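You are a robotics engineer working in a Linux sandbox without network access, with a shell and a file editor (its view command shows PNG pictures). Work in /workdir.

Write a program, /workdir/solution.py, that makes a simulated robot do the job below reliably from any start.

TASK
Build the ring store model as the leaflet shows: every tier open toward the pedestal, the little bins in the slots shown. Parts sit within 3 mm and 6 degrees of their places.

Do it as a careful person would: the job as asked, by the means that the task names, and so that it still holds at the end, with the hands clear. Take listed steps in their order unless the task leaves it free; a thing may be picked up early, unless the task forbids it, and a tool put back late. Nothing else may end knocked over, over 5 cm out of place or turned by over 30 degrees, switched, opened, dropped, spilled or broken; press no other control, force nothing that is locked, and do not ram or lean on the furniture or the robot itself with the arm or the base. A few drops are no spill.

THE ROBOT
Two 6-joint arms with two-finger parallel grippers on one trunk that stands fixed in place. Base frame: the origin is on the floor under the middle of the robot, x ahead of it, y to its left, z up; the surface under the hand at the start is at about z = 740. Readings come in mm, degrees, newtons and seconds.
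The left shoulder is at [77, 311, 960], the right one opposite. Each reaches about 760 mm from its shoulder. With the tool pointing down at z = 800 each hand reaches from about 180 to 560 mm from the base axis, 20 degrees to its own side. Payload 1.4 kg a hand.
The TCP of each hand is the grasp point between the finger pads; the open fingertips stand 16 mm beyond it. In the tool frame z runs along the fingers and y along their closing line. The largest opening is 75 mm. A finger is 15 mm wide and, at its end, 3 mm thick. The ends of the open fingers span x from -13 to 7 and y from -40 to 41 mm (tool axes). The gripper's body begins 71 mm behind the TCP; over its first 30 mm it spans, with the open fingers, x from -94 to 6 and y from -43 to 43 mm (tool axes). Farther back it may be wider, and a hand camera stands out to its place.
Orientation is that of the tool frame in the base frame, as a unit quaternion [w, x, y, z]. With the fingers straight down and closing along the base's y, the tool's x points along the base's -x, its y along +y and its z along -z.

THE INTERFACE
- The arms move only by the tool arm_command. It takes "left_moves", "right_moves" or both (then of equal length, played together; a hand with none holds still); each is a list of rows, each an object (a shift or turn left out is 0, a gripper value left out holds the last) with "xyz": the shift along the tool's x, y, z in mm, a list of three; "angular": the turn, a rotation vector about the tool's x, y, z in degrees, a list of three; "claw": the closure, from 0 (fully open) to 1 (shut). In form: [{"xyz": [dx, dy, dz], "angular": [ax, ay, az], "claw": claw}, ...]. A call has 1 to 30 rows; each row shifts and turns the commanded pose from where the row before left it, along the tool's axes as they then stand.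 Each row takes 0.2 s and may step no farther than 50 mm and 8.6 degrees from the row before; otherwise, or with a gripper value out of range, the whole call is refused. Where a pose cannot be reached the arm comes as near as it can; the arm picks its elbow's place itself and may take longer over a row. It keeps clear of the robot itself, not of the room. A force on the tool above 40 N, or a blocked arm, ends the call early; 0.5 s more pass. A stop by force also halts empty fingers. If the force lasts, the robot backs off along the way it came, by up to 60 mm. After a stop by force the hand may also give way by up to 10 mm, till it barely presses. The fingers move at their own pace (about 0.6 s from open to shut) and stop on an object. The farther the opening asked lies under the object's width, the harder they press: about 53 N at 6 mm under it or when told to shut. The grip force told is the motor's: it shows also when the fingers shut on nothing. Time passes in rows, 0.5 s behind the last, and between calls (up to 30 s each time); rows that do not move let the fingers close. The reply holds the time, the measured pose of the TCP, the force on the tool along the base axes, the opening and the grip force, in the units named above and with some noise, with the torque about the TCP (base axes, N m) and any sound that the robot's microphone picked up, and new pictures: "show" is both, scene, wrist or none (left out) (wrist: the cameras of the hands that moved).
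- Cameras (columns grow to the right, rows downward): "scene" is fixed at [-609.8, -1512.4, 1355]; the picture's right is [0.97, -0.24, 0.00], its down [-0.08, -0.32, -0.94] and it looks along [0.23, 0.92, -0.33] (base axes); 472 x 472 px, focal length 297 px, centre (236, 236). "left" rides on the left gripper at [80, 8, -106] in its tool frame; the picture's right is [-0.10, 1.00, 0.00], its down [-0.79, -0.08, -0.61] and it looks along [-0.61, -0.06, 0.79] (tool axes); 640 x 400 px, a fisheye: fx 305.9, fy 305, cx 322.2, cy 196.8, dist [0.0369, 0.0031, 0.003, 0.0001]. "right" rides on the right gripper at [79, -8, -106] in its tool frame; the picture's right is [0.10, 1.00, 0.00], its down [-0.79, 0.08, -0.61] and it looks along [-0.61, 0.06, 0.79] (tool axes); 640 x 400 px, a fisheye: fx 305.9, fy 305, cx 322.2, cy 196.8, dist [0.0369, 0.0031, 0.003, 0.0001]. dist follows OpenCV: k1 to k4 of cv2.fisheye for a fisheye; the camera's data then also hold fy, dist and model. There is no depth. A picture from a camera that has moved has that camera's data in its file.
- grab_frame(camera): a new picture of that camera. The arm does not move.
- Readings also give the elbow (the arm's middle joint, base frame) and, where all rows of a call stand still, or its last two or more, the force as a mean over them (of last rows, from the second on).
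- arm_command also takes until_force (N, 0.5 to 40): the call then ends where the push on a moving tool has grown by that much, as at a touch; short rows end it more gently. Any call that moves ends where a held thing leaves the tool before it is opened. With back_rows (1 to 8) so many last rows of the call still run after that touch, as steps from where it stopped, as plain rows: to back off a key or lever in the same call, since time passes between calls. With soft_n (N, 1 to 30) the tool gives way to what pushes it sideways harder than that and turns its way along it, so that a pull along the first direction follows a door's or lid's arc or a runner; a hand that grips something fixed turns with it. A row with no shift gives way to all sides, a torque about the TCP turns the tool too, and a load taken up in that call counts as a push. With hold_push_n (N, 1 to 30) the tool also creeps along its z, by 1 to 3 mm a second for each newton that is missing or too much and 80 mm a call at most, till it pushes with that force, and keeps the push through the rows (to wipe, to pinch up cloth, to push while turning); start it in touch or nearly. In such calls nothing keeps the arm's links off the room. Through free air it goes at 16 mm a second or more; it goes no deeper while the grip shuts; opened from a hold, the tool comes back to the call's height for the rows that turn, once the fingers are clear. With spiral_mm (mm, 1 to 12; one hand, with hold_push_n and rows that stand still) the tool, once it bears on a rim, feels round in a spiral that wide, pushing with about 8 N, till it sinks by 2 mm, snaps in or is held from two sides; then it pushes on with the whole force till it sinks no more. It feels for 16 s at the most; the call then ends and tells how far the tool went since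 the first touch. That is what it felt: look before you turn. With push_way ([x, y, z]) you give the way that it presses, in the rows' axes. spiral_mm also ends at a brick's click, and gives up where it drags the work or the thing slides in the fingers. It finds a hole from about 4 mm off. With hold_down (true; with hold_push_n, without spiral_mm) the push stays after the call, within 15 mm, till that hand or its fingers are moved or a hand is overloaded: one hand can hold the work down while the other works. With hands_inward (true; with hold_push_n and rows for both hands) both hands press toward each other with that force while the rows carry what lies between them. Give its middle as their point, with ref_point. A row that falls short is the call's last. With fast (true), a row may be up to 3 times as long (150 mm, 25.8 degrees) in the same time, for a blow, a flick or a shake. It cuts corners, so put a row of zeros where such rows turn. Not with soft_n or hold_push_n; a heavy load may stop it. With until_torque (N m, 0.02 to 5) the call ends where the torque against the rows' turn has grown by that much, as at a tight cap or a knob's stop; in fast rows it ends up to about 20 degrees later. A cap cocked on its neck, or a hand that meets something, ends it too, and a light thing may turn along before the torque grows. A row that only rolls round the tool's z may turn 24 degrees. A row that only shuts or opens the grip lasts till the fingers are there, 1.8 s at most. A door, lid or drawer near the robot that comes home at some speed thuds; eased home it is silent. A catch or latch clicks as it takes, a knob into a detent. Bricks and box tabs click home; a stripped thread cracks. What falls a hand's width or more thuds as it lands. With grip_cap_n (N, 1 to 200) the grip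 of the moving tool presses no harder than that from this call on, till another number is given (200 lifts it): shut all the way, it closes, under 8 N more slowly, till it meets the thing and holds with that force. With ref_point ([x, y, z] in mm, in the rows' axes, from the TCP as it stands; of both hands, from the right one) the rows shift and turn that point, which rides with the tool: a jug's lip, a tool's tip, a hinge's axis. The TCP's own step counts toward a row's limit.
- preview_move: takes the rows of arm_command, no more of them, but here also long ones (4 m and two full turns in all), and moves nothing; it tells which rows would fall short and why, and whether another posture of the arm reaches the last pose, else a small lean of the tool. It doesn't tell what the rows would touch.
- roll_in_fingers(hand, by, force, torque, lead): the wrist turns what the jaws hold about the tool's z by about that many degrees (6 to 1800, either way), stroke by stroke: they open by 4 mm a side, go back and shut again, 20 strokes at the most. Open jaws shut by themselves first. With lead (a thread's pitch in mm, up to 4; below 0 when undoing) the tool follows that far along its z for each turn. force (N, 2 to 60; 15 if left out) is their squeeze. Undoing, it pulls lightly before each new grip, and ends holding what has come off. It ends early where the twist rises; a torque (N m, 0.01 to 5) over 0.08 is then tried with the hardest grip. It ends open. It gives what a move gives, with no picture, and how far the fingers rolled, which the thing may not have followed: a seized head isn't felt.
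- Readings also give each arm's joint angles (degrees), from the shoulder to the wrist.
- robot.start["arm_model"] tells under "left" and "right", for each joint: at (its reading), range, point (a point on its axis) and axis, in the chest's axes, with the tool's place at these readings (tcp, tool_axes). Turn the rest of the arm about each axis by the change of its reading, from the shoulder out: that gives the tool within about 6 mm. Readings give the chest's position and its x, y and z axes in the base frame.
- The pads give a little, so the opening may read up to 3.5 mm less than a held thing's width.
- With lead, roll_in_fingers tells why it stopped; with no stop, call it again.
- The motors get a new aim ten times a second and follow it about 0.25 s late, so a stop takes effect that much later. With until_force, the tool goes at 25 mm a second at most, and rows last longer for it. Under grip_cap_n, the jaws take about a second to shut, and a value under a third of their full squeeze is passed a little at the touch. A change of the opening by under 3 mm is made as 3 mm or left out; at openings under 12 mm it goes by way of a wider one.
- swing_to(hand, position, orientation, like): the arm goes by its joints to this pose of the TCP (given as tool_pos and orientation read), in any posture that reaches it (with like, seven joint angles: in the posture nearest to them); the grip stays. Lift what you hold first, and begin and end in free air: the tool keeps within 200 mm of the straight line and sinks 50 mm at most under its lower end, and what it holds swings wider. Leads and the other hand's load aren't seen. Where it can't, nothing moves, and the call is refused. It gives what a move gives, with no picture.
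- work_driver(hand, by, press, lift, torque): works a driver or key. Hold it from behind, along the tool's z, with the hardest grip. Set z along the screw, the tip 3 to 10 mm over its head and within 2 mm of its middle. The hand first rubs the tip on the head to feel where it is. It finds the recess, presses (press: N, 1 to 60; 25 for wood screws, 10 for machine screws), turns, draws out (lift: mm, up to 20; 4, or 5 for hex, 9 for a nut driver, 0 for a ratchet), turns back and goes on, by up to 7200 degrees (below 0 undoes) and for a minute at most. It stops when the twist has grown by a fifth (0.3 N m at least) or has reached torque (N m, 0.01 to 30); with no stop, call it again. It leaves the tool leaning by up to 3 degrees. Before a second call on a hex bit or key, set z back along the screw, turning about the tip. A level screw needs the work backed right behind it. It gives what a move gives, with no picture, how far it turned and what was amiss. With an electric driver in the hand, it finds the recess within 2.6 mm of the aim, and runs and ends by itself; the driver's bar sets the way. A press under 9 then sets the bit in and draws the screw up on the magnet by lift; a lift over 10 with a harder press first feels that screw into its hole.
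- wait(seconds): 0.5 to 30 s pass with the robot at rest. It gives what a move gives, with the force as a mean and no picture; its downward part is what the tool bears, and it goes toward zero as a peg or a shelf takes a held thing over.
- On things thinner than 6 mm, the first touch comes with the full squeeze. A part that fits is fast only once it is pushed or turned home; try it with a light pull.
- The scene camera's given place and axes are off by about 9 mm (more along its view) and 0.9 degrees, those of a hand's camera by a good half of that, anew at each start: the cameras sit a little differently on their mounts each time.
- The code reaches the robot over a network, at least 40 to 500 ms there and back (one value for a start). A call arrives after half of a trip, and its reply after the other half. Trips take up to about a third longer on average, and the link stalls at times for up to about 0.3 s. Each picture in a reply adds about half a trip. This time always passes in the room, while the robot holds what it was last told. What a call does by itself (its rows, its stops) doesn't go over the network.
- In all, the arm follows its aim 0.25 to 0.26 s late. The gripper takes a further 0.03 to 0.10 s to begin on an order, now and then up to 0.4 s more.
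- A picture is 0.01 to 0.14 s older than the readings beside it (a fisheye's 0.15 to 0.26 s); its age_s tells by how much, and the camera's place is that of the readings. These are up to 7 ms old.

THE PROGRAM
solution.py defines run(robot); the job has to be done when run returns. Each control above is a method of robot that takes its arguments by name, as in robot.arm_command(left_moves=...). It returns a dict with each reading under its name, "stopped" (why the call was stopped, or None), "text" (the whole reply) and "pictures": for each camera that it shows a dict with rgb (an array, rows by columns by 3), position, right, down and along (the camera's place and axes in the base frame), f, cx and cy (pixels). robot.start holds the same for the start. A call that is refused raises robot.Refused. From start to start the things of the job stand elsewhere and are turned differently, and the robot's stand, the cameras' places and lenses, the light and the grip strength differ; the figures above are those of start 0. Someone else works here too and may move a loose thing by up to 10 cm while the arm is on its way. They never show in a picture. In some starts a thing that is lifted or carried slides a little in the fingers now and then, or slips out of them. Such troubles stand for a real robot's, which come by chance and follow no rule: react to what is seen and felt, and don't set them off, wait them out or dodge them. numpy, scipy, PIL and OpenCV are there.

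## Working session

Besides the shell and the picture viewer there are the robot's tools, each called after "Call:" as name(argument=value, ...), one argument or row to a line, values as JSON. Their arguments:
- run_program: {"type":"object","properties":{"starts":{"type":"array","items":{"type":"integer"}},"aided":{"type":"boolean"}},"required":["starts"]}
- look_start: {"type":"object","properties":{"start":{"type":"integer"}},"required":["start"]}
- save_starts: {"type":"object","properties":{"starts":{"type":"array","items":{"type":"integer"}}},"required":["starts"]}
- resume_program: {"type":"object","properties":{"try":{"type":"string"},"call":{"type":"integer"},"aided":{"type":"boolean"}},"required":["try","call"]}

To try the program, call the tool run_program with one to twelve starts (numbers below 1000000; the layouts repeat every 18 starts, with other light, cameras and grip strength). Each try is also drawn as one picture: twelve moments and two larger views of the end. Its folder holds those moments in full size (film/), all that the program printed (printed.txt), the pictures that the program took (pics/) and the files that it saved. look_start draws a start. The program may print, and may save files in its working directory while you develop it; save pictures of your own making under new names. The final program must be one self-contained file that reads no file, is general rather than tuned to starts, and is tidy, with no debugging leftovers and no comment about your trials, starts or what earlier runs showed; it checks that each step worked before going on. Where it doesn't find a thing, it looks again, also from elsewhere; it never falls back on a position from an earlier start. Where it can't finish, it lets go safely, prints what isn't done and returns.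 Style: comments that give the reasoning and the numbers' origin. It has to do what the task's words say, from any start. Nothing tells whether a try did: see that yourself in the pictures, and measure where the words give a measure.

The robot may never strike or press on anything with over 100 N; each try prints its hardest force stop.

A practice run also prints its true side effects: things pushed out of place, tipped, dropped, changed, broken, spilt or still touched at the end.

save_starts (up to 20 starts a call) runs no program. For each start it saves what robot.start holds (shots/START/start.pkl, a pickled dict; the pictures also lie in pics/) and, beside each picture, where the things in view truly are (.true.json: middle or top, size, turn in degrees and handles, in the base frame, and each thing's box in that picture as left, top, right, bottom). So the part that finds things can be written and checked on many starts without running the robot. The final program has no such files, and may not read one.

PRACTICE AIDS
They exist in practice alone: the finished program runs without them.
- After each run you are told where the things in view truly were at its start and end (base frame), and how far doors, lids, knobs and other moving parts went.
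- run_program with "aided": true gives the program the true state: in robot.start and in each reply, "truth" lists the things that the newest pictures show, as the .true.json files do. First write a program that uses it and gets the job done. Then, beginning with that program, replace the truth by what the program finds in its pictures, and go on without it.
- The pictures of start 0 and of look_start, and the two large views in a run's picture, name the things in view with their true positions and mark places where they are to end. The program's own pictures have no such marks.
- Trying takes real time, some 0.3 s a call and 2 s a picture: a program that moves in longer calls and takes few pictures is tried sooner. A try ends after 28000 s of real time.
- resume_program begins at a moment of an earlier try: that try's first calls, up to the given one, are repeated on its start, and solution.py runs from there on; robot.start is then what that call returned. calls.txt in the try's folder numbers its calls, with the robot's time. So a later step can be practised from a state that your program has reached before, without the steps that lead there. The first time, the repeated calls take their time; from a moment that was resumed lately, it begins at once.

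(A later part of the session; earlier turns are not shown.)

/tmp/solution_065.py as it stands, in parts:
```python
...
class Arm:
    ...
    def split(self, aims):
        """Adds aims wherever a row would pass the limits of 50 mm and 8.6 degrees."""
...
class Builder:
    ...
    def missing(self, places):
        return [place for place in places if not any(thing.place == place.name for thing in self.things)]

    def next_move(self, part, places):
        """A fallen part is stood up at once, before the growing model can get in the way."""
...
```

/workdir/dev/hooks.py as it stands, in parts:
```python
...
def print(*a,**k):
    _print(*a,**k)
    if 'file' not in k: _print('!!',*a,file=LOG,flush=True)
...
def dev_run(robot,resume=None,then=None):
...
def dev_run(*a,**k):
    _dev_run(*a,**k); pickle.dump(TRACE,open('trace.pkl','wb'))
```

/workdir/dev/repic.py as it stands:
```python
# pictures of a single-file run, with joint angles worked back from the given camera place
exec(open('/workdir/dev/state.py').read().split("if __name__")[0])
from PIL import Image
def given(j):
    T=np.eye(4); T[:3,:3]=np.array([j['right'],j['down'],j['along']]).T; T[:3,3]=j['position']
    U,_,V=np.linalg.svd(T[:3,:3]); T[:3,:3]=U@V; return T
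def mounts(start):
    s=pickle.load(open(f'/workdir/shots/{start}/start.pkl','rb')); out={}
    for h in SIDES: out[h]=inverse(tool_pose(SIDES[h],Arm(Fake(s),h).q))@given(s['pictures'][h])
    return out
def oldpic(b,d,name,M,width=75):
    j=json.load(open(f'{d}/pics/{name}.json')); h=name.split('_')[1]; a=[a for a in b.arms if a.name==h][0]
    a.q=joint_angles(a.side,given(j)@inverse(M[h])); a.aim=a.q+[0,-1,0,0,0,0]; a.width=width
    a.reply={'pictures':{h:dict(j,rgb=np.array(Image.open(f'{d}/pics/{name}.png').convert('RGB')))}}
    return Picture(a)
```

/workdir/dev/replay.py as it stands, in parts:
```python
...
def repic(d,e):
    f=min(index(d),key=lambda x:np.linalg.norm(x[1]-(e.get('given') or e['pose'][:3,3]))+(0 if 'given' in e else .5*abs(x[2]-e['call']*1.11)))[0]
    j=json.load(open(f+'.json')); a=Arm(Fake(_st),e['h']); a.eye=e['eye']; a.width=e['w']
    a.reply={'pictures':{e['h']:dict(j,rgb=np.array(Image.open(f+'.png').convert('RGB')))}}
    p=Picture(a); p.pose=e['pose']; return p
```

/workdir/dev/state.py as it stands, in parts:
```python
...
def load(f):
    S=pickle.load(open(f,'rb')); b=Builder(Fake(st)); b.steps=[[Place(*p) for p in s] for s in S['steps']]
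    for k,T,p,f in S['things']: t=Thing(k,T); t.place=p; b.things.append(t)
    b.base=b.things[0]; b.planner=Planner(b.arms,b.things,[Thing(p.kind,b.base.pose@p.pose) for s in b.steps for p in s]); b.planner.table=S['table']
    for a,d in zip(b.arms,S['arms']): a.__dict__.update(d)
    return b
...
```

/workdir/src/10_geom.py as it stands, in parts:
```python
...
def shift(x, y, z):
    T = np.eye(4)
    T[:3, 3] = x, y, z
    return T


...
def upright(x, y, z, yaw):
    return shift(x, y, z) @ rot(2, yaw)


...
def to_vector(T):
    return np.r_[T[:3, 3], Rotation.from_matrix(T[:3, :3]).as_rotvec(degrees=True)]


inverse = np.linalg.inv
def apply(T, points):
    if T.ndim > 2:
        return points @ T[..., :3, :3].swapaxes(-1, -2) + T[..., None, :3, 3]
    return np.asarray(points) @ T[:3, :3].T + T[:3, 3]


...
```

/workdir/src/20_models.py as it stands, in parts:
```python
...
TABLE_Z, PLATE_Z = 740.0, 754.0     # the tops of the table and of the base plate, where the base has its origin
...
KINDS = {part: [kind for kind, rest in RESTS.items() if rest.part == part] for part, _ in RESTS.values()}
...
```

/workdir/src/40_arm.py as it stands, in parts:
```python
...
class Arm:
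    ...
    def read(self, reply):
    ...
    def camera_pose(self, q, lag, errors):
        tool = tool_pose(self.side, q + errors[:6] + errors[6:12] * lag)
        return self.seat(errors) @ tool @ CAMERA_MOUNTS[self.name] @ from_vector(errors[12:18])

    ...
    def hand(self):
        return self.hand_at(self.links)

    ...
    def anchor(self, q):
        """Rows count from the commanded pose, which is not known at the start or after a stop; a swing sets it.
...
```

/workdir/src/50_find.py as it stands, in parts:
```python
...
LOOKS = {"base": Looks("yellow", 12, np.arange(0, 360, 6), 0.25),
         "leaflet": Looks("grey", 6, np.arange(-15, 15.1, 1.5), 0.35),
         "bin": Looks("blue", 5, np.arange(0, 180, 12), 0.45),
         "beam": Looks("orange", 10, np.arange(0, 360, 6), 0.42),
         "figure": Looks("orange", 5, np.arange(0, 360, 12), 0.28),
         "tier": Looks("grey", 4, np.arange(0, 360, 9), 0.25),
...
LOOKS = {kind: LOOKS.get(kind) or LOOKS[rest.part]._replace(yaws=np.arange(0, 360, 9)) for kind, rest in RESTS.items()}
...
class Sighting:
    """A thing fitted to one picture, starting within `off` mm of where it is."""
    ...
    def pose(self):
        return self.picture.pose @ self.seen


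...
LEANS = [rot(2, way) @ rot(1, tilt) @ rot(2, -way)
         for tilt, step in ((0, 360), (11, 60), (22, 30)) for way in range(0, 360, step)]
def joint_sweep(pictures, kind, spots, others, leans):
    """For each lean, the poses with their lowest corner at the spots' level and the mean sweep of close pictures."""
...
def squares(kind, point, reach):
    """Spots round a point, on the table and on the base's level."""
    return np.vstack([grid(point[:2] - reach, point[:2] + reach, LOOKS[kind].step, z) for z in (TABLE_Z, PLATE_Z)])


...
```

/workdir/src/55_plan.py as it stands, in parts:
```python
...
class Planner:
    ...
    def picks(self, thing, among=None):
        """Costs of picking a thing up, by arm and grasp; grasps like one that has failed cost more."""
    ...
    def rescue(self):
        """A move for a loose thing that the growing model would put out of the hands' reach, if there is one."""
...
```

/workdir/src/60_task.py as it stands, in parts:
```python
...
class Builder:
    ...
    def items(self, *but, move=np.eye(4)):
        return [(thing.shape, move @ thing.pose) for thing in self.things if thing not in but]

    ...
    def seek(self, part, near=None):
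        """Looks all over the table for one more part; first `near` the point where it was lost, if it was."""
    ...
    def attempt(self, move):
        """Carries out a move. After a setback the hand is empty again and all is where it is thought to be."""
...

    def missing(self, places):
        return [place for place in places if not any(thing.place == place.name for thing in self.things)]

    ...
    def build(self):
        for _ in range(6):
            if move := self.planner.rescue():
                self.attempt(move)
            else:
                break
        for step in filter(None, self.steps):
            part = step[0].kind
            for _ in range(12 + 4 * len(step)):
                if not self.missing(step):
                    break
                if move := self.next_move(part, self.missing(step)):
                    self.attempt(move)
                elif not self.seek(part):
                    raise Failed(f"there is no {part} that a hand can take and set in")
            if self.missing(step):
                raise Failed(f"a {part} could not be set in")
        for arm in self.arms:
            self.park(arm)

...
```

```bash
cd /workdir; sed -n 33,72p runs/071_start139/calls.txt | awk '{printf "%s:%s ",$1,$2} END{print ""}'; grep -n "def loose" -B3 -A3 src/50_find.py; grep -n "def plausible" -A16 src/50_find.py; grep -n "def fuse" -A24 src/50_find.py; grep -n "def clear_view" -A24 src/50_find.py
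```

```text
33:145.0 34:146.2 35:149.7 36:152.7 37:156.0 38:158.4 39:164.1 40:165.5 41:170.8 42:174.7 43:175.9 44:176.8 45:178.4 46:181.8 47:188.0 48:194.1 49:195.7 50:201.0 51:206.8 52:211.8 53:218.6 54:223.0 55:229.8 56:233.8 57:239.7 58:245.2 59:250.8 60:264.7 61:271.2 62:276.9 63:283.6 64:284.8 65:301.9 66:302.7 67:308.3 68:311.9 69:314.9 70:317.3 71:319.5 72:321.0 
128-        return RESTS[self.kind].part
129-
130-    @property
131:    def loose(self):
132-        return self.place is None and self.kind not in ("base", "leaflet")
133-
134-    @property
258:def plausible(thing, known):
259-    """Whether the pictures show a thing, and it is not a known one seen again. It may lean over the base's edge."""
260-    free = len(free_spots(thing.pose[None, :3, 3], thing.kind, known[1:]))
261-    return free and thing.match > LOOKS[thing.kind].least
262-
263-
264-def candidates(kind, count, pictures, known, area):
265-    """Things of a kind that the pictures may show at these spots; there are at most `count` real ones."""
266-    shape, looks, others, proposals = SHAPES[kind], LOOKS[kind], [thing.item for thing in known], []
267-    # Each spot is tried in the four nearest pictures that show it.
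268-    middles = area + shape.centre * UP
269-    ranges = np.array([np.where(clear_view(p, kind, middles), np.linalg.norm(middles - p.pose[:3, 3], axis=1), np.inf)
270-                       for p in pictures])
271-    for picture, near in zip(pictures, np.isfinite(ranges) & (ranges <= np.sort(ranges, 0)[:4][-1])):
272-        spots = area[near]
273-        # Only spots with edges about them are worth a sweep.
274-        busy = cv2.blur(np.linalg.norm(picture.lines(looks.tint, 0.4 * looks.step), axis=2), (41, 41))
143:    def fuse(self):
144-        """Takes on the pose that agrees best with all sightings."""
145-        middle, rows = shift(*self.shape.centre), [1e-3 * np.eye(6, 7)]
146-        for s in self.sightings:
147-            rows.append(s.match * s.weight @ np.c_[np.eye(6), to_vector(inverse(self.pose @ middle) @ s.pose @ middle)])
148-        rows = np.vstack(rows)
149-        move = from_vector(np.linalg.lstsq(rows[:, :6], rows[:, 6], rcond=None)[0])
150-        self.pose = self.pose @ middle @ move @ inverse(middle)
151-
152-
153-# How far the entries of Arm.errors are expected to be off.
154-ERROR_SIZES = np.array([3.0] * 6 + [0.4] * 6 + [8.0] * 3 + [1.2] * 3 + [8.0] * 3 + [0.8] * 3)
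155-
156-
157-def calibrate(arms, things, pictures):
158-    """Finds the arms' errors and the things' places that best explain all sightings of upright things."""
159-    owners, sightings = zip(*[(n, s) for n, thing in enumerate(things) for s in thing.sightings])
160-    cameras = [pictures.index(s.picture) for s in sightings]
161-    middles = np.array([shift(*things[n].shape.centre) for n in owners])
162-    seen = np.array([s.seen for s in sightings]) @ middles
163-    weights = np.array([s.weight for s in sightings])
164-
165-    @lru_cache(maxsize=8)
166-    def camera_poses(errors):
167-        errors = np.reshape(errors, (-1, 24))
205:def clear_view(picture, kind, points, others=()):
206-    """Which points the picture shows from near enough and from well above; the leaflet is large and upright."""
207-    rays = picture.pose[:3, 3] - points
208-    good = (np.linalg.norm(rays, axis=1) < 550) & (unit(rays)[:, 2] > 0.4) | (kind == "leaflet")
209-    good[good] = picture.shows(points[good], others)
210-    return good
211-
212-
213-def sight_all(pictures, kind, pose, others, off):
214-    """Sightings of a thing in the (at most four) pictures that show the most of it, the nearest first."""
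215-    shape = SHAPES[kind]
216-    points = apply(pose, shape.points[::len(shape.points) // 40])
217-    ranked = sorted(((clear_view(p, kind, points, others).mean(), np.linalg.norm(p.pose[:3, 3] - pose[:3, 3]), n)
218-                     for n, p in enumerate(pictures)), key=lambda view: -view[0] ** 2 / view[1])
219-    return [Sighting(pictures[n], kind, pose, others, off) for share, _, n in ranked[:4] if share > 0.4]
220-
221-
222-def tell_underside(beam):
223-    """The beam's outline is the same both ways up, so its kind and pose are corrected by where its holes show."""
224-    evidence = 0.0
225-    for sighting, angle, side in product(beam.sightings, TOWER_ANGLES, (-1, 1)):
226-        picture, pose = sighting.picture, sighting.pose @ RESTS[beam.kind].pose
227-        eye = apply(inverse(pose), picture.pose[:3, 3])
228-        z = 18 * (eye[2] > 9)       # the face that is in view
229-        hole, beside = (on_beam(angle, grid((side * x - 2, -2), (side * x + 2, 2), 1, z)) for x in (24.5, 14))
```

```bash
cd /workdir; cat > solution.py <<'E'
exec(open('/workdir/dev/hooks.py').read())
def then(b):
    for a in b.arms: a.read(a.robot.start if not hasattr(a,'reply') else a.reply); a.aim=a.q.copy(); a.anchored=False; print(a.name,a.hand[:3,3].round(),a.width); a.anchor(a.aim)
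    W=b.base.pose@inverse(upright(395,-60,PLATE_Z,-90))
    near=lambda x,y:min(b.things,key=lambda t:np.linalg.norm(t.pose[:2,3]-apply(W,[x,y,740])[:2]))
    near(219,-121).pose=W@upright(271,-264,740,18)
    t=near(222,-53); b.things.remove(t)
    x=b.seek('tier',t.pose[:3,3]); print(x.kind,to_vector(x.pose).round(1),round(x.match,2),np.isfinite(b.planner.picks(x)).sum())
    m=b.planner.rescue(); print(m and (m.cost,m.thing is x))
S=pickle.load(open('/workdir/dev/s139.pkl','rb')); S['call']=51; pickle.dump(S,open('s.pkl','wb'))
def run(robot): dev_run(robot,resume='s.pkl',then=then)
E
```

```text
(no output)
```

Call:
resume_program(
  try="071_start139",
  call=51,
)

```text
start 139: the program ran to its end; ended at 399 s after 33 calls; force stops 0; side effects: none; picture: runs/074_start139/film.png
truly, at the start (base frame, mm): model base middle [395.0, -60.0, 751.0], turned -90.0 degrees; rack tier middle [222.0, -53.0, 762.0], turned 2.0 degrees; rack tier middle [365.0, 288.0, 762.0], turned 173.0 degrees; rack tier middle [362.0, 379.0, 762.0], turned 26.0 degrees; model bin middle [219.0, -121.0, 755.0], turned 104.0 degrees; model bin middle [327.0, -398.0, 755.0], turned -100.0 degrees; rack tier middle [319.0, 140.0, 762.0], turned -72.0 degrees; rack tier middle [216.0, 149.0, 762.0], turned -173.0 degrees; rack tier middle [250.0, 360.0, 762.0], turned -135.0 degrees; model bin middle [358.0, -253.0, 755.0], turned -24.0 degrees; model bin middle [268.0, -582.0, 755.0], turned 100.0 degrees; rack tier middle [224.0, 43.0, 762.0], turned -63.0 degrees; rack tier middle [428.0, 172.0, 762.0], turned -15.0 degrees; rack tier middle [606.0, 210.0, 762.0], turned -172.0 degrees; model bin middle [249.0, -376.0, 755.0], turned -4.0 degrees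; model bin middle [456.0, -436.0, 755.0], turned 75.0 degrees
truly, at the end (base frame, mm): model base middle [395.0, -60.0, 751.0], turned -90.0 degrees; rack tier middle [208.0, -93.0, 762.0], turned -4.0 degrees; rack tier middle [365.0, 288.0, 762.0], turned 173.0 degrees; rack tier middle [362.0, 379.0, 762.0], turned 26.0 degrees; model bin middle [271.0, -264.0, 755.0], turned 18.0 degrees; model bin middle [327.0, -398.0, 755.0], turned -100.0 degrees; rack tier middle [319.0, 140.0, 762.0], turned -72.0 degrees; rack tier middle [216.0, 149.0, 762.0], turned -173.0 degrees; rack tier middle [250.0, 360.0, 762.0], turned -135.0 degrees; model bin middle [358.0, -253.0, 755.0], turned -24.0 degrees; model bin middle [268.0, -582.0, 755.0], turned 100.0 degrees; rack tier middle [224.0, 43.0, 762.0], turned -63.0 degrees; rack tier middle [428.0, 172.0, 762.0], turned -15.0 degrees; rack tier middle [606.0, 210.0, 762.0], turned -172.0 degrees; model bin middle [249.0, -376.0, 755.0], turned -4.0 degrees; model bin middle [456.0, -436.0, 755.0], turned 75.0 degrees
left [ 249.  531. 1000.] 60.1
right [226. -56. 917.] 74.9
tier [199.7 -96.9 743.   -0.3   0.3  -7. ] 0.43 6
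(np.float64(2.764223387514625), True)
calls 84 MB 306 real 124 missing ['tier 1 of the left tower', 'tier 1 of the middle tower', 'tier 1 of the right tower']
```

```bash
cd /workdir; cp /tmp/solution_065.py solution.py; d=$(ls -d runs/*_start139 | tail -1); echo $d; cut -c1-200 $d/log.txt | head -20
```

```text
runs/074_start139
!! left [ 249.  531. 1000.] 60.1
!! right [226. -56. 917.] 74.9
   cand [ 199. -102.  740.] 4 pics tier upside down [ 198. -104.  734.  173.] tilt 1 0.40 n4 4s
   cand [ 198. -104.  734.] 7 pics tier [201. -94. 742.  -8.] tilt 9 0.32 n4 5s
   cand [311.   2. 754.] 4 pics tier upside down [312.  14. 753.  -2.] tilt 20 0.39 n3 3s
   cand [312.  14. 753.] 7 pics None 5s
   cand [ 291. -118.  754.] 4 pics None 3s
   cand [204. -98. 740.] 3 pics tier [201. -98. 743.  -7.] tilt 1 0.42 n2 2s
   cand [201. -98. 743.] 6 pics tier [200. -97. 743.  -7.] tilt 0 0.43 n4 5s
 seek tier 84 -> ('tier', array([200., -97., 743.,  -7.]), 0.43)
!! tier [199.7 -96.9 743.   -0.3   0.3  -7. ] 0.43 6
!! (np.float64(2.764223387514625), True)
!! calls 84 MB 306 real 124 missing ['tier 1 of the left tower', 'tier 1 of the middle tower', 'tier 1 of the right tower']
```

```bash
cd /workdir; cmp solution.py /tmp/solution_065.py && echo "final file in place"; cat > dev/end139.py <<'E'
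# the state of 071_start139 before its last tier, with the moved tier believed to be upside down
def last_state(b,wrong=True):
    W=b.base.pose@inverse(upright(395,-60,PLATE_Z,-90))
    near=lambda x,y:min(b.things,key=lambda t:np.linalg.norm(t.pose[:2,3]-apply(W,[x,y,740])[:2]))
    near(219,-121).pose=W@upright(271,-264,740,18)
    x=near(222,-53); x.kind,x.pose=('tier upside down',upright(198,-104,734,173)) if wrong else ('tier',upright(200,-97,741,-7))
    stay=[x,near(271,-264),near(327,-398),near(249,-376)]
    def build():
        for p in sum(b.steps,[])[:13]:
            if p.name!='tier 3 of the middle tower':
                y=[y for y in b.things if y.kind==p.kind and y.loose and y not in stay][0]; y.pose=b.base.pose@p.pose; y.place=p.name
    return x,build
E
cat > /tmp/w.py <<'E'
exec(open('/workdir/dev/repic.py').read()); exec(open('/workdir/dev/end139.py').read())
for wrong in True,False:
    b=load('/workdir/dev/s139.pkl'); x,build=last_state(b,wrong); m=b.planner.rescue()
    print(x.kind,'grasps',np.isfinite(b.planner.picks(x)).sum(),'rescue',m and round(m.cost,1),end=' '); build()
    m=b.next_move('tier',b.missing(b.steps[4])); print([p.name for p in b.missing(b.steps[4])],m and round(m.cost,1))
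E
python /tmp/w.py; tail -3 runs/071_start139/calls.txt; awk 'NR>1{d=$2-p; if(d>14) printf "%s ",$1} {p=$2}' runs/071_start139/calls.txt
```

```text
final file in place
tier upside down grasps 0 rescue None ['tier 3 of the middle tower'] None
tier grasps 6 rescue 2.8 ['tier 3 of the middle tower'] 2.6
647 3302.3 s arm_command
648 3308.0 s arm_command
649 3310.2 s arm_command
25 65 137 170 187 200 220 242 264 297 312 330 339 357 374 388 404 435 441 473 482 500 573 644 
```

```bash
cd /workdir; python - <<'E'
p='src/60_task.py'; s=open(p).read()
s=s.replace('''    def missing(self, places):
''','''    def look_again(self, part, aside):
        """A part that no hand can take may not lie as it seemed, so it is sought anew, with the views moved aside."""
        for thing in [thing for thing in self.things if thing.loose and thing.part == part]:
            self.things.remove(thing)
            if not self.seek(part, thing.pose[:3, 3] + aside):
                self.things.append(thing)

    def missing(self, places):
''',1)
s=s.replace('''            part = step[0].kind
            for _ in range(12 + 4 * len(step)):
''','''            part, asides = step[0].kind, [-50 * Y, 50 * Y, 50 * X, 0]
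            for _ in range(16 + 4 * len(step)):
''',1)
s=s.replace('''                    self.attempt(move)
                elif not self.seek(part):
''','''                    self.attempt(move)
                elif asides:
                    self.look_again(part, asides.pop())
                elif not self.seek(part):
''',1)
open(p,'w').write(s)
E
cat src/[1-9]*.py | diff - /tmp/solution_065.py
awk 'NR>=262&&NR<=330{printf "%s:%s ",$1,$2}' runs/071_start139/calls.txt; python - <<'E'
import glob,numpy as np,os,json
fs=sorted(glob.glob('/workdir/runs/071_start139/pics/*t.png'),key=lambda f:int(os.path.basename(f).split('_')[0]))
print(); print([(os.path.basename(f)[:5],int(json.load(open(f[:-3]+'json'))['position'][2])) for f in fs if 345<int(os.path.basename(f).split('_')[0])<440])
E
```

```text
2164,2170d2163
<     def look_again(self, part, aside):
<         """A part that no hand can take may not lie as it seemed, so it is sought anew, with the views moved aside."""
<         for thing in [thing for thing in self.things if thing.loose and thing.part == part]:
<             self.things.remove(thing)
<             if not self.seek(part, thing.pose[:3, 3] + aside):
<                 self.things.append(thing)
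< 
2193,2194c2186,2187
<             part, asides = step[0].kind, [-50 * Y, 50 * Y, 50 * X, 0]
<             for _ in range(16 + 4 * len(step)):
---
>             part = step[0].kind
>             for _ in range(12 + 4 * len(step)):
2199,2200d2191
<                 elif asides:
<                     self.look_again(part, asides.pop())
262:971.4 263:974.0 264:995.8 265:999.5 266:1002.5 267:1005.5 268:1008.0 269:1010.9 270:1014.9 271:1018.1 272:1020.3 273:1023.1 274:1026.6 275:1029.7 276:1032.3 277:1034.6 278:1036.3 279:1042.1 280:1046.3 281:1049.5 282:1052.7 283:1054.0 284:1057.5 285:1060.5 286:1063.5 287:1066.5 288:1068.3 289:1071.8 290:1075.0 291:1078.2 292:1079.9 293:1082.0 294:1083.6 295:1084.6 296:1088.1 297:1114.4 298:1120.2 299:1124.0 300:1127.0 301:1130.0 302:1133.0 303:1135.5 304:1137.5 305:1138.9 306:1143.8 307:1147.7 308:1149.0 309:1149.8 310:1150.8 311:1153.0 312:1175.7 313:1179.2 314:1182.3 315:1184.7 316:1186.8 317:1188.2 318:1194.9 319:1196.3 320:1200.3 321:1203.6 322:1204.8 323:1208.3 324:1211.5 325:1212.7 326:1215.0 327:1216.1 328:1217.1 329:1220.5 330:1247.5 
[('347_r', 1009), ('349_l', 902), ('355_l', 834), ('358_l', 875), ('363_l', 871), ('364_l', 895), ('367_l', 835), ('372_l', 973), ('375_l', 930), ('378_l', 932), ('379_l', 921), ('382_l', 963), ('384_r', 1015), ('387_r', 1018), ('388_r', 1012), ('389_r', 986), ('390_r', 1027), ('392_r', 1032), ('393_r', 896), ('394_r', 898), ('395_r', 899), ('396_r', 1011), ('397_r', 1018), ('400_r', 1027), ('401_r', 1017), ('403_r', 1019), ('404_r', 985), ('405_r', 949), ('406_r', 892), ('407_r', 897), ('408_r', 1009), ('409_r', 1015), ('412_r', 1023), ('414_r', 1016), ('416_r', 1020), ('417_r', 1011), ('419_r', 915), ('421_r', 921), ('423_r', 995), ('427_l', 915), ('429_r', 919), ('430_r', 989), ('432_r', 943), ('433_r',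 897), ('434_r', 951), ('435_r', 1009), ('436_r', 1011)]
```

```bash
cd /workdir; cat > solution.py <<'E'
exec(open('/workdir/dev/hooks.py').read()); exec(open('/workdir/dev/end139.py').read())
def then(b):
    for a in b.arms: a.aim=a.q.copy(); a.anchored=False; a.anchor(a.aim)
    x,build=last_state(b); build(); b.build()
S=pickle.load(open('/workdir/dev/s139.pkl','rb')); S['call']=649; pickle.dump(S,open('s.pkl','wb'))
def run(robot): dev_run(robot,resume='s.pkl',then=then)
E
```

```text
(no output)
```

Call:
resume_program(
  try="071_start139",
  call=649,
)

```text
start 139: the program ran to its end; ended at 4203 s after 241 calls; force stops 0; side effects: none; picture: runs/075_start139/film.png
truly, at the start (base frame, mm): model base middle [395.0, -60.0, 751.0], turned -90.0 degrees; rack tier middle [222.0, -53.0, 762.0], turned 2.0 degrees; rack tier middle [365.0, 288.0, 762.0], turned 173.0 degrees; rack tier middle [362.0, 379.0, 762.0], turned 26.0 degrees; model bin middle [219.0, -121.0, 755.0], turned 104.0 degrees; model bin middle [327.0, -398.0, 755.0], turned -100.0 degrees; rack tier middle [319.0, 140.0, 762.0], turned -72.0 degrees; rack tier middle [216.0, 149.0, 762.0], turned -173.0 degrees; rack tier middle [250.0, 360.0, 762.0], turned -135.0 degrees; model bin middle [358.0, -253.0, 755.0], turned -24.0 degrees; model bin middle [268.0, -582.0, 755.0], turned 100.0 degrees; rack tier middle [224.0, 43.0, 762.0], turned -63.0 degrees; rack tier middle [428.0, 172.0, 762.0], turned -15.0 degrees; rack tier middle [606.0, 210.0, 762.0], turned -172.0 degrees; model bin middle [249.0, -376.0, 755.0], turned -4.0 degrees; model bin middle [456.0, -436.0, 755.0], turned 75.0 degrees
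truly, at the end (base frame, mm): model base middle [395.0, -60.0, 751.0], turned -90.0 degrees; rack tier middle [464.0, -61.0, 854.0], turned -90.0 degrees; rack tier middle [464.0, -60.0, 776.0], turned -90.0 degrees; rack tier middle [464.0, -60.0, 815.0], turned -90.0 degrees; model bin middle [435.0, -140.0, 850.0], turned 55.0 degrees; model bin middle [460.0, -59.0, 850.0], turned -91.0 degrees; rack tier middle [438.0, 21.0, 776.0], turned -55.0 degrees; rack tier middle [438.0, -142.0, 854.0], turned -125.0 degrees; rack tier middle [438.0, -141.0, 815.0], turned -125.0 degrees; model bin middle [460.0, -59.0, 811.0], turned -91.0 degrees; model bin middle [435.0, 18.0, 772.0], turned 125.0 degrees; rack tier middle [438.0, -141.0, 776.0], turned -125.0 degrees; rack tier middle [438.0, 20.0, 815.0], turned -55.0 degrees; rack tier middle [438.0, 20.0, 854.0], turned -55.0 degrees; model bin middle [435.0, 19.0, 850.0], turned 125.0 degrees; model bin middle [435.0, -140.0, 811.0], turned 54.0 degrees
Setback: the right arm fell short: a pose was out of reach.
calls 890 MB 337 real 1150 missing []
```

```bash
cd /workdir; cat src/[1-9]*.py > solution.py; d=$(ls -d runs/*_start139 | tail -1); echo $d; grep -E "^==|cand|seek|sits|!!" $d/log.txt | cut -c1-150 | head -40
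```

```text
runs/075_start139
   cand [306. -12. 754.] 4 pics tier upside down [ 310.   -7.  771. -177.] tilt 17 0.35 n1 2s
   cand [310.  -7. 771.] 7 pics None 6s
   cand [ 202. -104.  740.] 4 pics tier upside down [ 198. -113.  735.  172.] tilt 16 0.41 n4 4s
!! Setback: the right arm fell short: a pose was out of reach.
   cand [ 198. -113.  735.] 6 pics tier upside down [ 193. -107.  735.  173.] tilt 7 0.39 n4 5s
 seek tier 672 -> ('tier upside down', array([ 193., -107.,  735.,  173.]), 0.39)
   cand [ 211. -103.  740.] 4 pics tier [200. -95. 740.  -7.] tilt 1 0.47 n4 4s
   cand [200. -95. 740.] 7 pics tier [200. -96. 743.  -7.] tilt 1 0.42 n4 7s
 seek tier 687 -> ('tier', array([200., -96., 743.,  -7.]), 0.42)
== call 687 real 865 tier [200. -96.  -7.] Rw44y0p-10 cost 2.6 -> [ 350. -280. -105.] 
== call 702 real 886 tier [ 349. -279. -104.] Rw58y90p10 cost 0.0 -> tier 3 of the middle tower 
  sits True [ 0.4 -0.8  0.3] [ 0.1  0.3 -0.9 -0.1] site 0.62
== call 717 real 910 bin [ 253. -278.   15.] Rw16y-90p10 cost 0.3 -> bin 3 of the right tower 
  sits True [0.5 0.2 0.5] [-0.2  0.2  0.2 -0.5] site 0.60
== call 741 real 948 bin [ 302. -416.   78.] Rw16y-90p5 cost 0.7 -> bin 3 of the middle tower 
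  sits True [1.6 0.2 1. ] [ 1.1 -0.2  0.2 -1. ] site 0.60
== call 764 real 982 bin [ 225. -390.  174.] Rw56y-180p-30 cost 3.1 -> [ 260. -400.  165.] 
== call 776 real 994 bin [ 258. -398.  165.] Rw16y90p15 cost 0.3 -> bin 3 of the left tower 
  sits True [1.5 0.3 0.1] [-1.2  0.8  0.3 -0. ] site 0.60
== call 792 real 1017 beam [545. 254. -95.] Lw9y0p45 cost 2.3 -> beam 
  sits True [0.8 0.9 0.2] [-0.7  0.2  0.5  0.1] site 0.60
== call 812 real 1050 sign [ 545. -213.  104.] Rw5y0p30 cost 1.1 -> sign 
  sits True [1.6 0.3 0.7] [ 1.4 -0.   0.2 -0.6] site 0.52
== call 849 real 1097 pedestal [ 507. -299.    1.] Rw31y0p10 cost 0.0 -> pedestal 
  sits True [ 0.3 -0.2  0.2] [ 0.1  0.3 -0.3 -0. ] site 0.61
== call 866 real 1119 figure [ 496. -383.   67.] Rw48y-180p0 cost 0.9 -> figure 
  sits True [0.3 0.4 0.3] [ 0.1 -0.2  0.4 -0.2] site 0.56
!! calls 890 MB 337 real 1150 missing []
```

```bash
cd /workdir; grep -n "^def joint_sweep" -A22 src/50_find.py; grep -n "^LEANS" -B1 -A2 src/50_find.py; grep -n "class Sighting" -A26 src/50_find.py; cat > dev/seekpics.py <<'E'
exec(open('/workdir/dev/repic.py').read()); exec(open('/workdir/dev/end139.py').read())
def runpics(b,d,M):
    TR=[e for e in pickle.load(open(d+'/trace.pkl','rb'))]; out=[]
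    for f in sorted(glob.glob(d+'/pics/*t.png'),key=lambda f:int(os.path.basename(f).split('_')[0]))[:14]:
        p=oldpic(b,d,os.path.basename(f)[:-4],M); e=min((e for e in TR if e['h']==p.arm.name),key=lambda e:np.abs(e['q']-p.q).max())
        if np.abs(e['q']-p.q).max()>1: continue
        p.q=e['q']; p.lag=e['aims'][-1]-p.q; p.pose=p.arm.camera_pose(p.q,p.lag,p.arm.errors); out.append(p)
    return out
if __name__=='__main__':
    M=mounts(139); b=load('/workdir/dev/s139.pkl'); x,build=last_state(b); build(); b.things.remove(x)
    P=runpics(b,'/workdir/runs/075_start139',M); others=b.items()
    for p in P: s=Sighting(p,'tier',upright(200,-96,741,-7),others,10); print(p.arm.name,p.pose[:3,3].round(),to_vector(s.pose)[[0,1,2,5]].round(),round(s.match,2))
    props=[]
    for kind in KINDS['tier']:
        spots=squares(kind,np.array([202,-104,740.]),4*LOOKS[kind].step)
        for poses,scores in joint_sweep(P[:4],kind,spots,others,LEANS):
            i,j=np.unravel_index(scores.argmax(),scores.shape); props.append((round(scores[i,j],3),kind,to_vector(shift(*spots[i])@poses[j])[[0,1,2,5]].round().tolist()))
    for n,p in enumerate(sorted(props,reverse=True)):
        if n<8 or p[1]=='tier' and n<30: print(n,*p)
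E
python dev/seekpics.py
```

```text
307:def joint_sweep(pictures, kind, spots, others, leans):
308-    """For each lean, the poses with their lowest corner at the spots' level and the mean sweep of close pictures."""
309-    shape = SHAPES[kind]
310-    views = [(p, shown) for p in pictures if (shown := clear_view(p, kind, spots + shape.centre * UP, others)).any()]
311-    for lean in leans:
312-        poses = lean @ rot(2, LOOKS[kind].yaws)
313-        poses[:, 2, 3] = -apply(poses, shape.corners)[..., 2].min(1)
314-        total, count = np.zeros((len(spots), len(poses))), np.ones((len(spots), 1))
315-        for picture, shown in views:
316-            total[shown] += sweep(picture, kind, spots[shown], poses)
317-            count[shown] += 1
318-        yield poses, total / count
319-
320-
321-def squares(kind, point, reach):
322-    """Spots round a point, on the table and on the base's level."""
323-    return np.vstack([grid(point[:2] - reach, point[:2] + reach, LOOKS[kind].step, z) for z in (TABLE_Z, PLATE_Z)])
324-
325-
326-def hot_spots(part, pictures, known, point):
327-    """The three places round a point where a part may most likely lie; even one that leans fits a level pose a bit."""
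328-    rated = []
329-    for kind in KINDS[part]:
302-# A fallen part can lean on the base's edge or on another part by 25 degrees or so; a sweep allows for 6.
303:LEANS = [rot(2, way) @ rot(1, tilt) @ rot(2, -way)
304-         for tilt, step in ((0, 360), (11, 60), (22, 30)) for way in range(0, 360, step)]
305-
83:class Sighting:
84-    """A thing fitted to one picture, starting within `off` mm of where it is."""
85-
86-    def __init__(self, picture, kind, pose, others=(), off=5.0):
87-        shape, middle = SHAPES[kind], shift(*SHAPES[kind].centre)
88-        turn = 0.01 if kind == "pedestal" else off / shape.radius / RAD
89-        # Far off, it is the camera that is not yet calibrated. A fallen part may lie aslant.
90-        reaches, tilt = (20, 14, 9, 6, 4, 3, 2), 4 if off > 15 else 0.5 if kind == RESTS[kind].part else 3
91-        if off <= 15:
92-            spans, steps = (off, off, off / 2, 0, 0, turn), (off / 4, off / 4, off / 2, 1, 1, turn / 2)
93-            pose = search(picture, [(shape, pose)], others, pose @ middle, spans, steps)[0] @ pose
94-            reaches = (4, 3, 2)
95-        fit = track(picture, [(shape, pose)], others, pose @ middle, (off, off, off, tilt, tilt, turn), reaches)
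96-        self.picture, self.score, self.count = picture, fit.score, fit.count
97-        self.match = match(picture, kind, fit.move @ pose, others)
98-        self.seen = inverse(picture.pose) @ fit.move @ pose
99-        # Besides the fit's own doubt: the arm's model holds to 0.7 mm and 0.2 degrees, and
100-        # a shape that is 0.4 mm too large or small seems nearer or farther.
101-        depth = apply(inverse(self.seen @ middle), [0, 0, 0]) * 0.4 / shape.radius
102-        doubt = np.linalg.inv(fit.information + 1e-4 * np.eye(6)) + np.diag([0.5] * 3 + [0.04] * 3)
103-        doubt[:3, :3] += np.outer(depth, depth)
104-        self.weight = np.linalg.cholesky(np.linalg.inv(doubt)).T
105-
106-    @property
107-    def pose(self):
108-        return self.picture.pose @ self.seen
109-
right [ 127. -115. 1019.] [200. -93. 739.  -7.] 0.38
left [ 261. -113. 1018.] [195. -98. 740.  -7.] 0.49
right [ 220. -173. 1020.] [202. -96. 739.  -7.] 0.58
left [ 209.  -41. 1019.] [196. -99. 740.  -7.] 0.45
left [139. -62. 944.] [200. -96. 741.  -7.] 0.0
left [408. 145. 945.] [198. -99. 741.  -8.] 0.39
right [ 405. -159.  938.] [204. -97. 737.  -7.] 0.53
left [337.  -6. 906.] [198. -99. 741.  -7.] 0.5
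right [ 130. -125.  975.] [202. -94. 740.  -7.] 0.4
right [ 173. -118. 1018.] [200. -95. 739.  -7.] 0.46
right [ 263. -176. 1018.] [201. -96. 739.  -7.] 0.51
left [ 306.  -95. 1019.] [195. -98. 739.  -7.] 0.41
right [ 197.  -53. 1021.] [202. -94. 739.  -7.] 0.6
left [337.  11. 910.] [197. -98. 741.  -7.] 0.48
0 0.163 tier upside down [202.0, -100.0, 744.0, 179.0]
1 0.158 tier upside down [190.0, -108.0, 746.0, 170.0]
2 0.152 tier upside down [198.0, -104.0, 740.0, 171.0]
3 0.146 tier upside down [202.0, -108.0, 746.0, 179.0]
4 0.146 tier upside down [198.0, -108.0, 745.0, 179.0]
5 0.142 tier [202.0, -96.0, 748.0, 0.0]
6 0.139 tier upside down [202.0, -104.0, 745.0, 170.0]
7 0.139 tier upside down [198.0, -116.0, 751.0, 168.0]
8 0.135 tier [202.0, -92.0, 754.0, -18.0]
9 0.135 tier [194.0, -96.0, 760.0, -9.0]
10 0.132 tier [198.0, -100.0, 762.0, 0.0]
15 0.125 tier [198.0, -96.0, 753.0, 0.0]
16 0.125 tier [198.0, -100.0, 752.0, -9.0]
17 0.124 tier [202.0, -100.0, 746.0, 0.0]
18 0.124 tier [198.0, -96.0, 754.0, 0.0]
19 0.121 tier [190.0, -96.0, 760.0, -9.0]
21 0.115 tier [198.0, -96.0, 755.0, 0.0]
22 0.115 tier [198.0, -96.0, 748.0, 0.0]
23 0.111 tier [198.0, -100.0, 754.0, 0.0]
25 0.109 tier [194.0, -96.0, 754.0, 0.0]
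```

```bash
cd /workdir && ls && ls src dev && wc -l solution.py && cat src/[1-9]*.py | diff - solution.py && echo same
```

```text
dev
pics
runs
shots
solution.py
src
start0
summ.py
dev:
asl.py
base_find.py
beam1.py
beam2.py
beam3.py
beamx.py
binchk.py
binerr.py
binview.py
cal3.py
cases.py
chaos.py
desc.py
dev.py
draw.py
drop.py
end139.py
ends.py
eye2.py
fallen.py
far.py
fing0.py
fit3.py
fitbase.py
fitfing.py
fitparts.py
fitparts2.py
fittier.py
fric.py
good1.py
good2.py
heights.py
hooks.py
inhand.py
keep.pkl
kinfit.py
lastfirst.py
lastpics.py
lay0.pkl
lay10.pkl
lay11.pkl
lay12.pkl
lay13.pkl
lay17.pkl
lay2.pkl
lay4.pkl
lay9.pkl
lib0.py
log6.pkl
log7.pkl
log8.pkl
lookat.py
mkres.sh
near.py
nogrip.py
noise.py
nudge.py
off.py
old.py
ph.py
pics.py
pnp6.pkl
reach.py
rect.py
rect2.py
rep.py
repic.py
replay.py
resurvey.py
rim.py
s139.pkl
seekpics.py
showc.py
st.pkl
stat.py
state.py
stick.py
stub.py
sum.sh
surv.py
teye.py
tfind.py
tplan.py
tr.py
tr2.py
tright.py
truthchk.py
tsite.py
updown.py
vis0.py
why.py
why2.py
x3.pkl

src:
10_geom.py
20_models.py
30_vision.py
40_arm.py
50_find.py
55_plan.py
60_task.py
2235 solution.py
same
```

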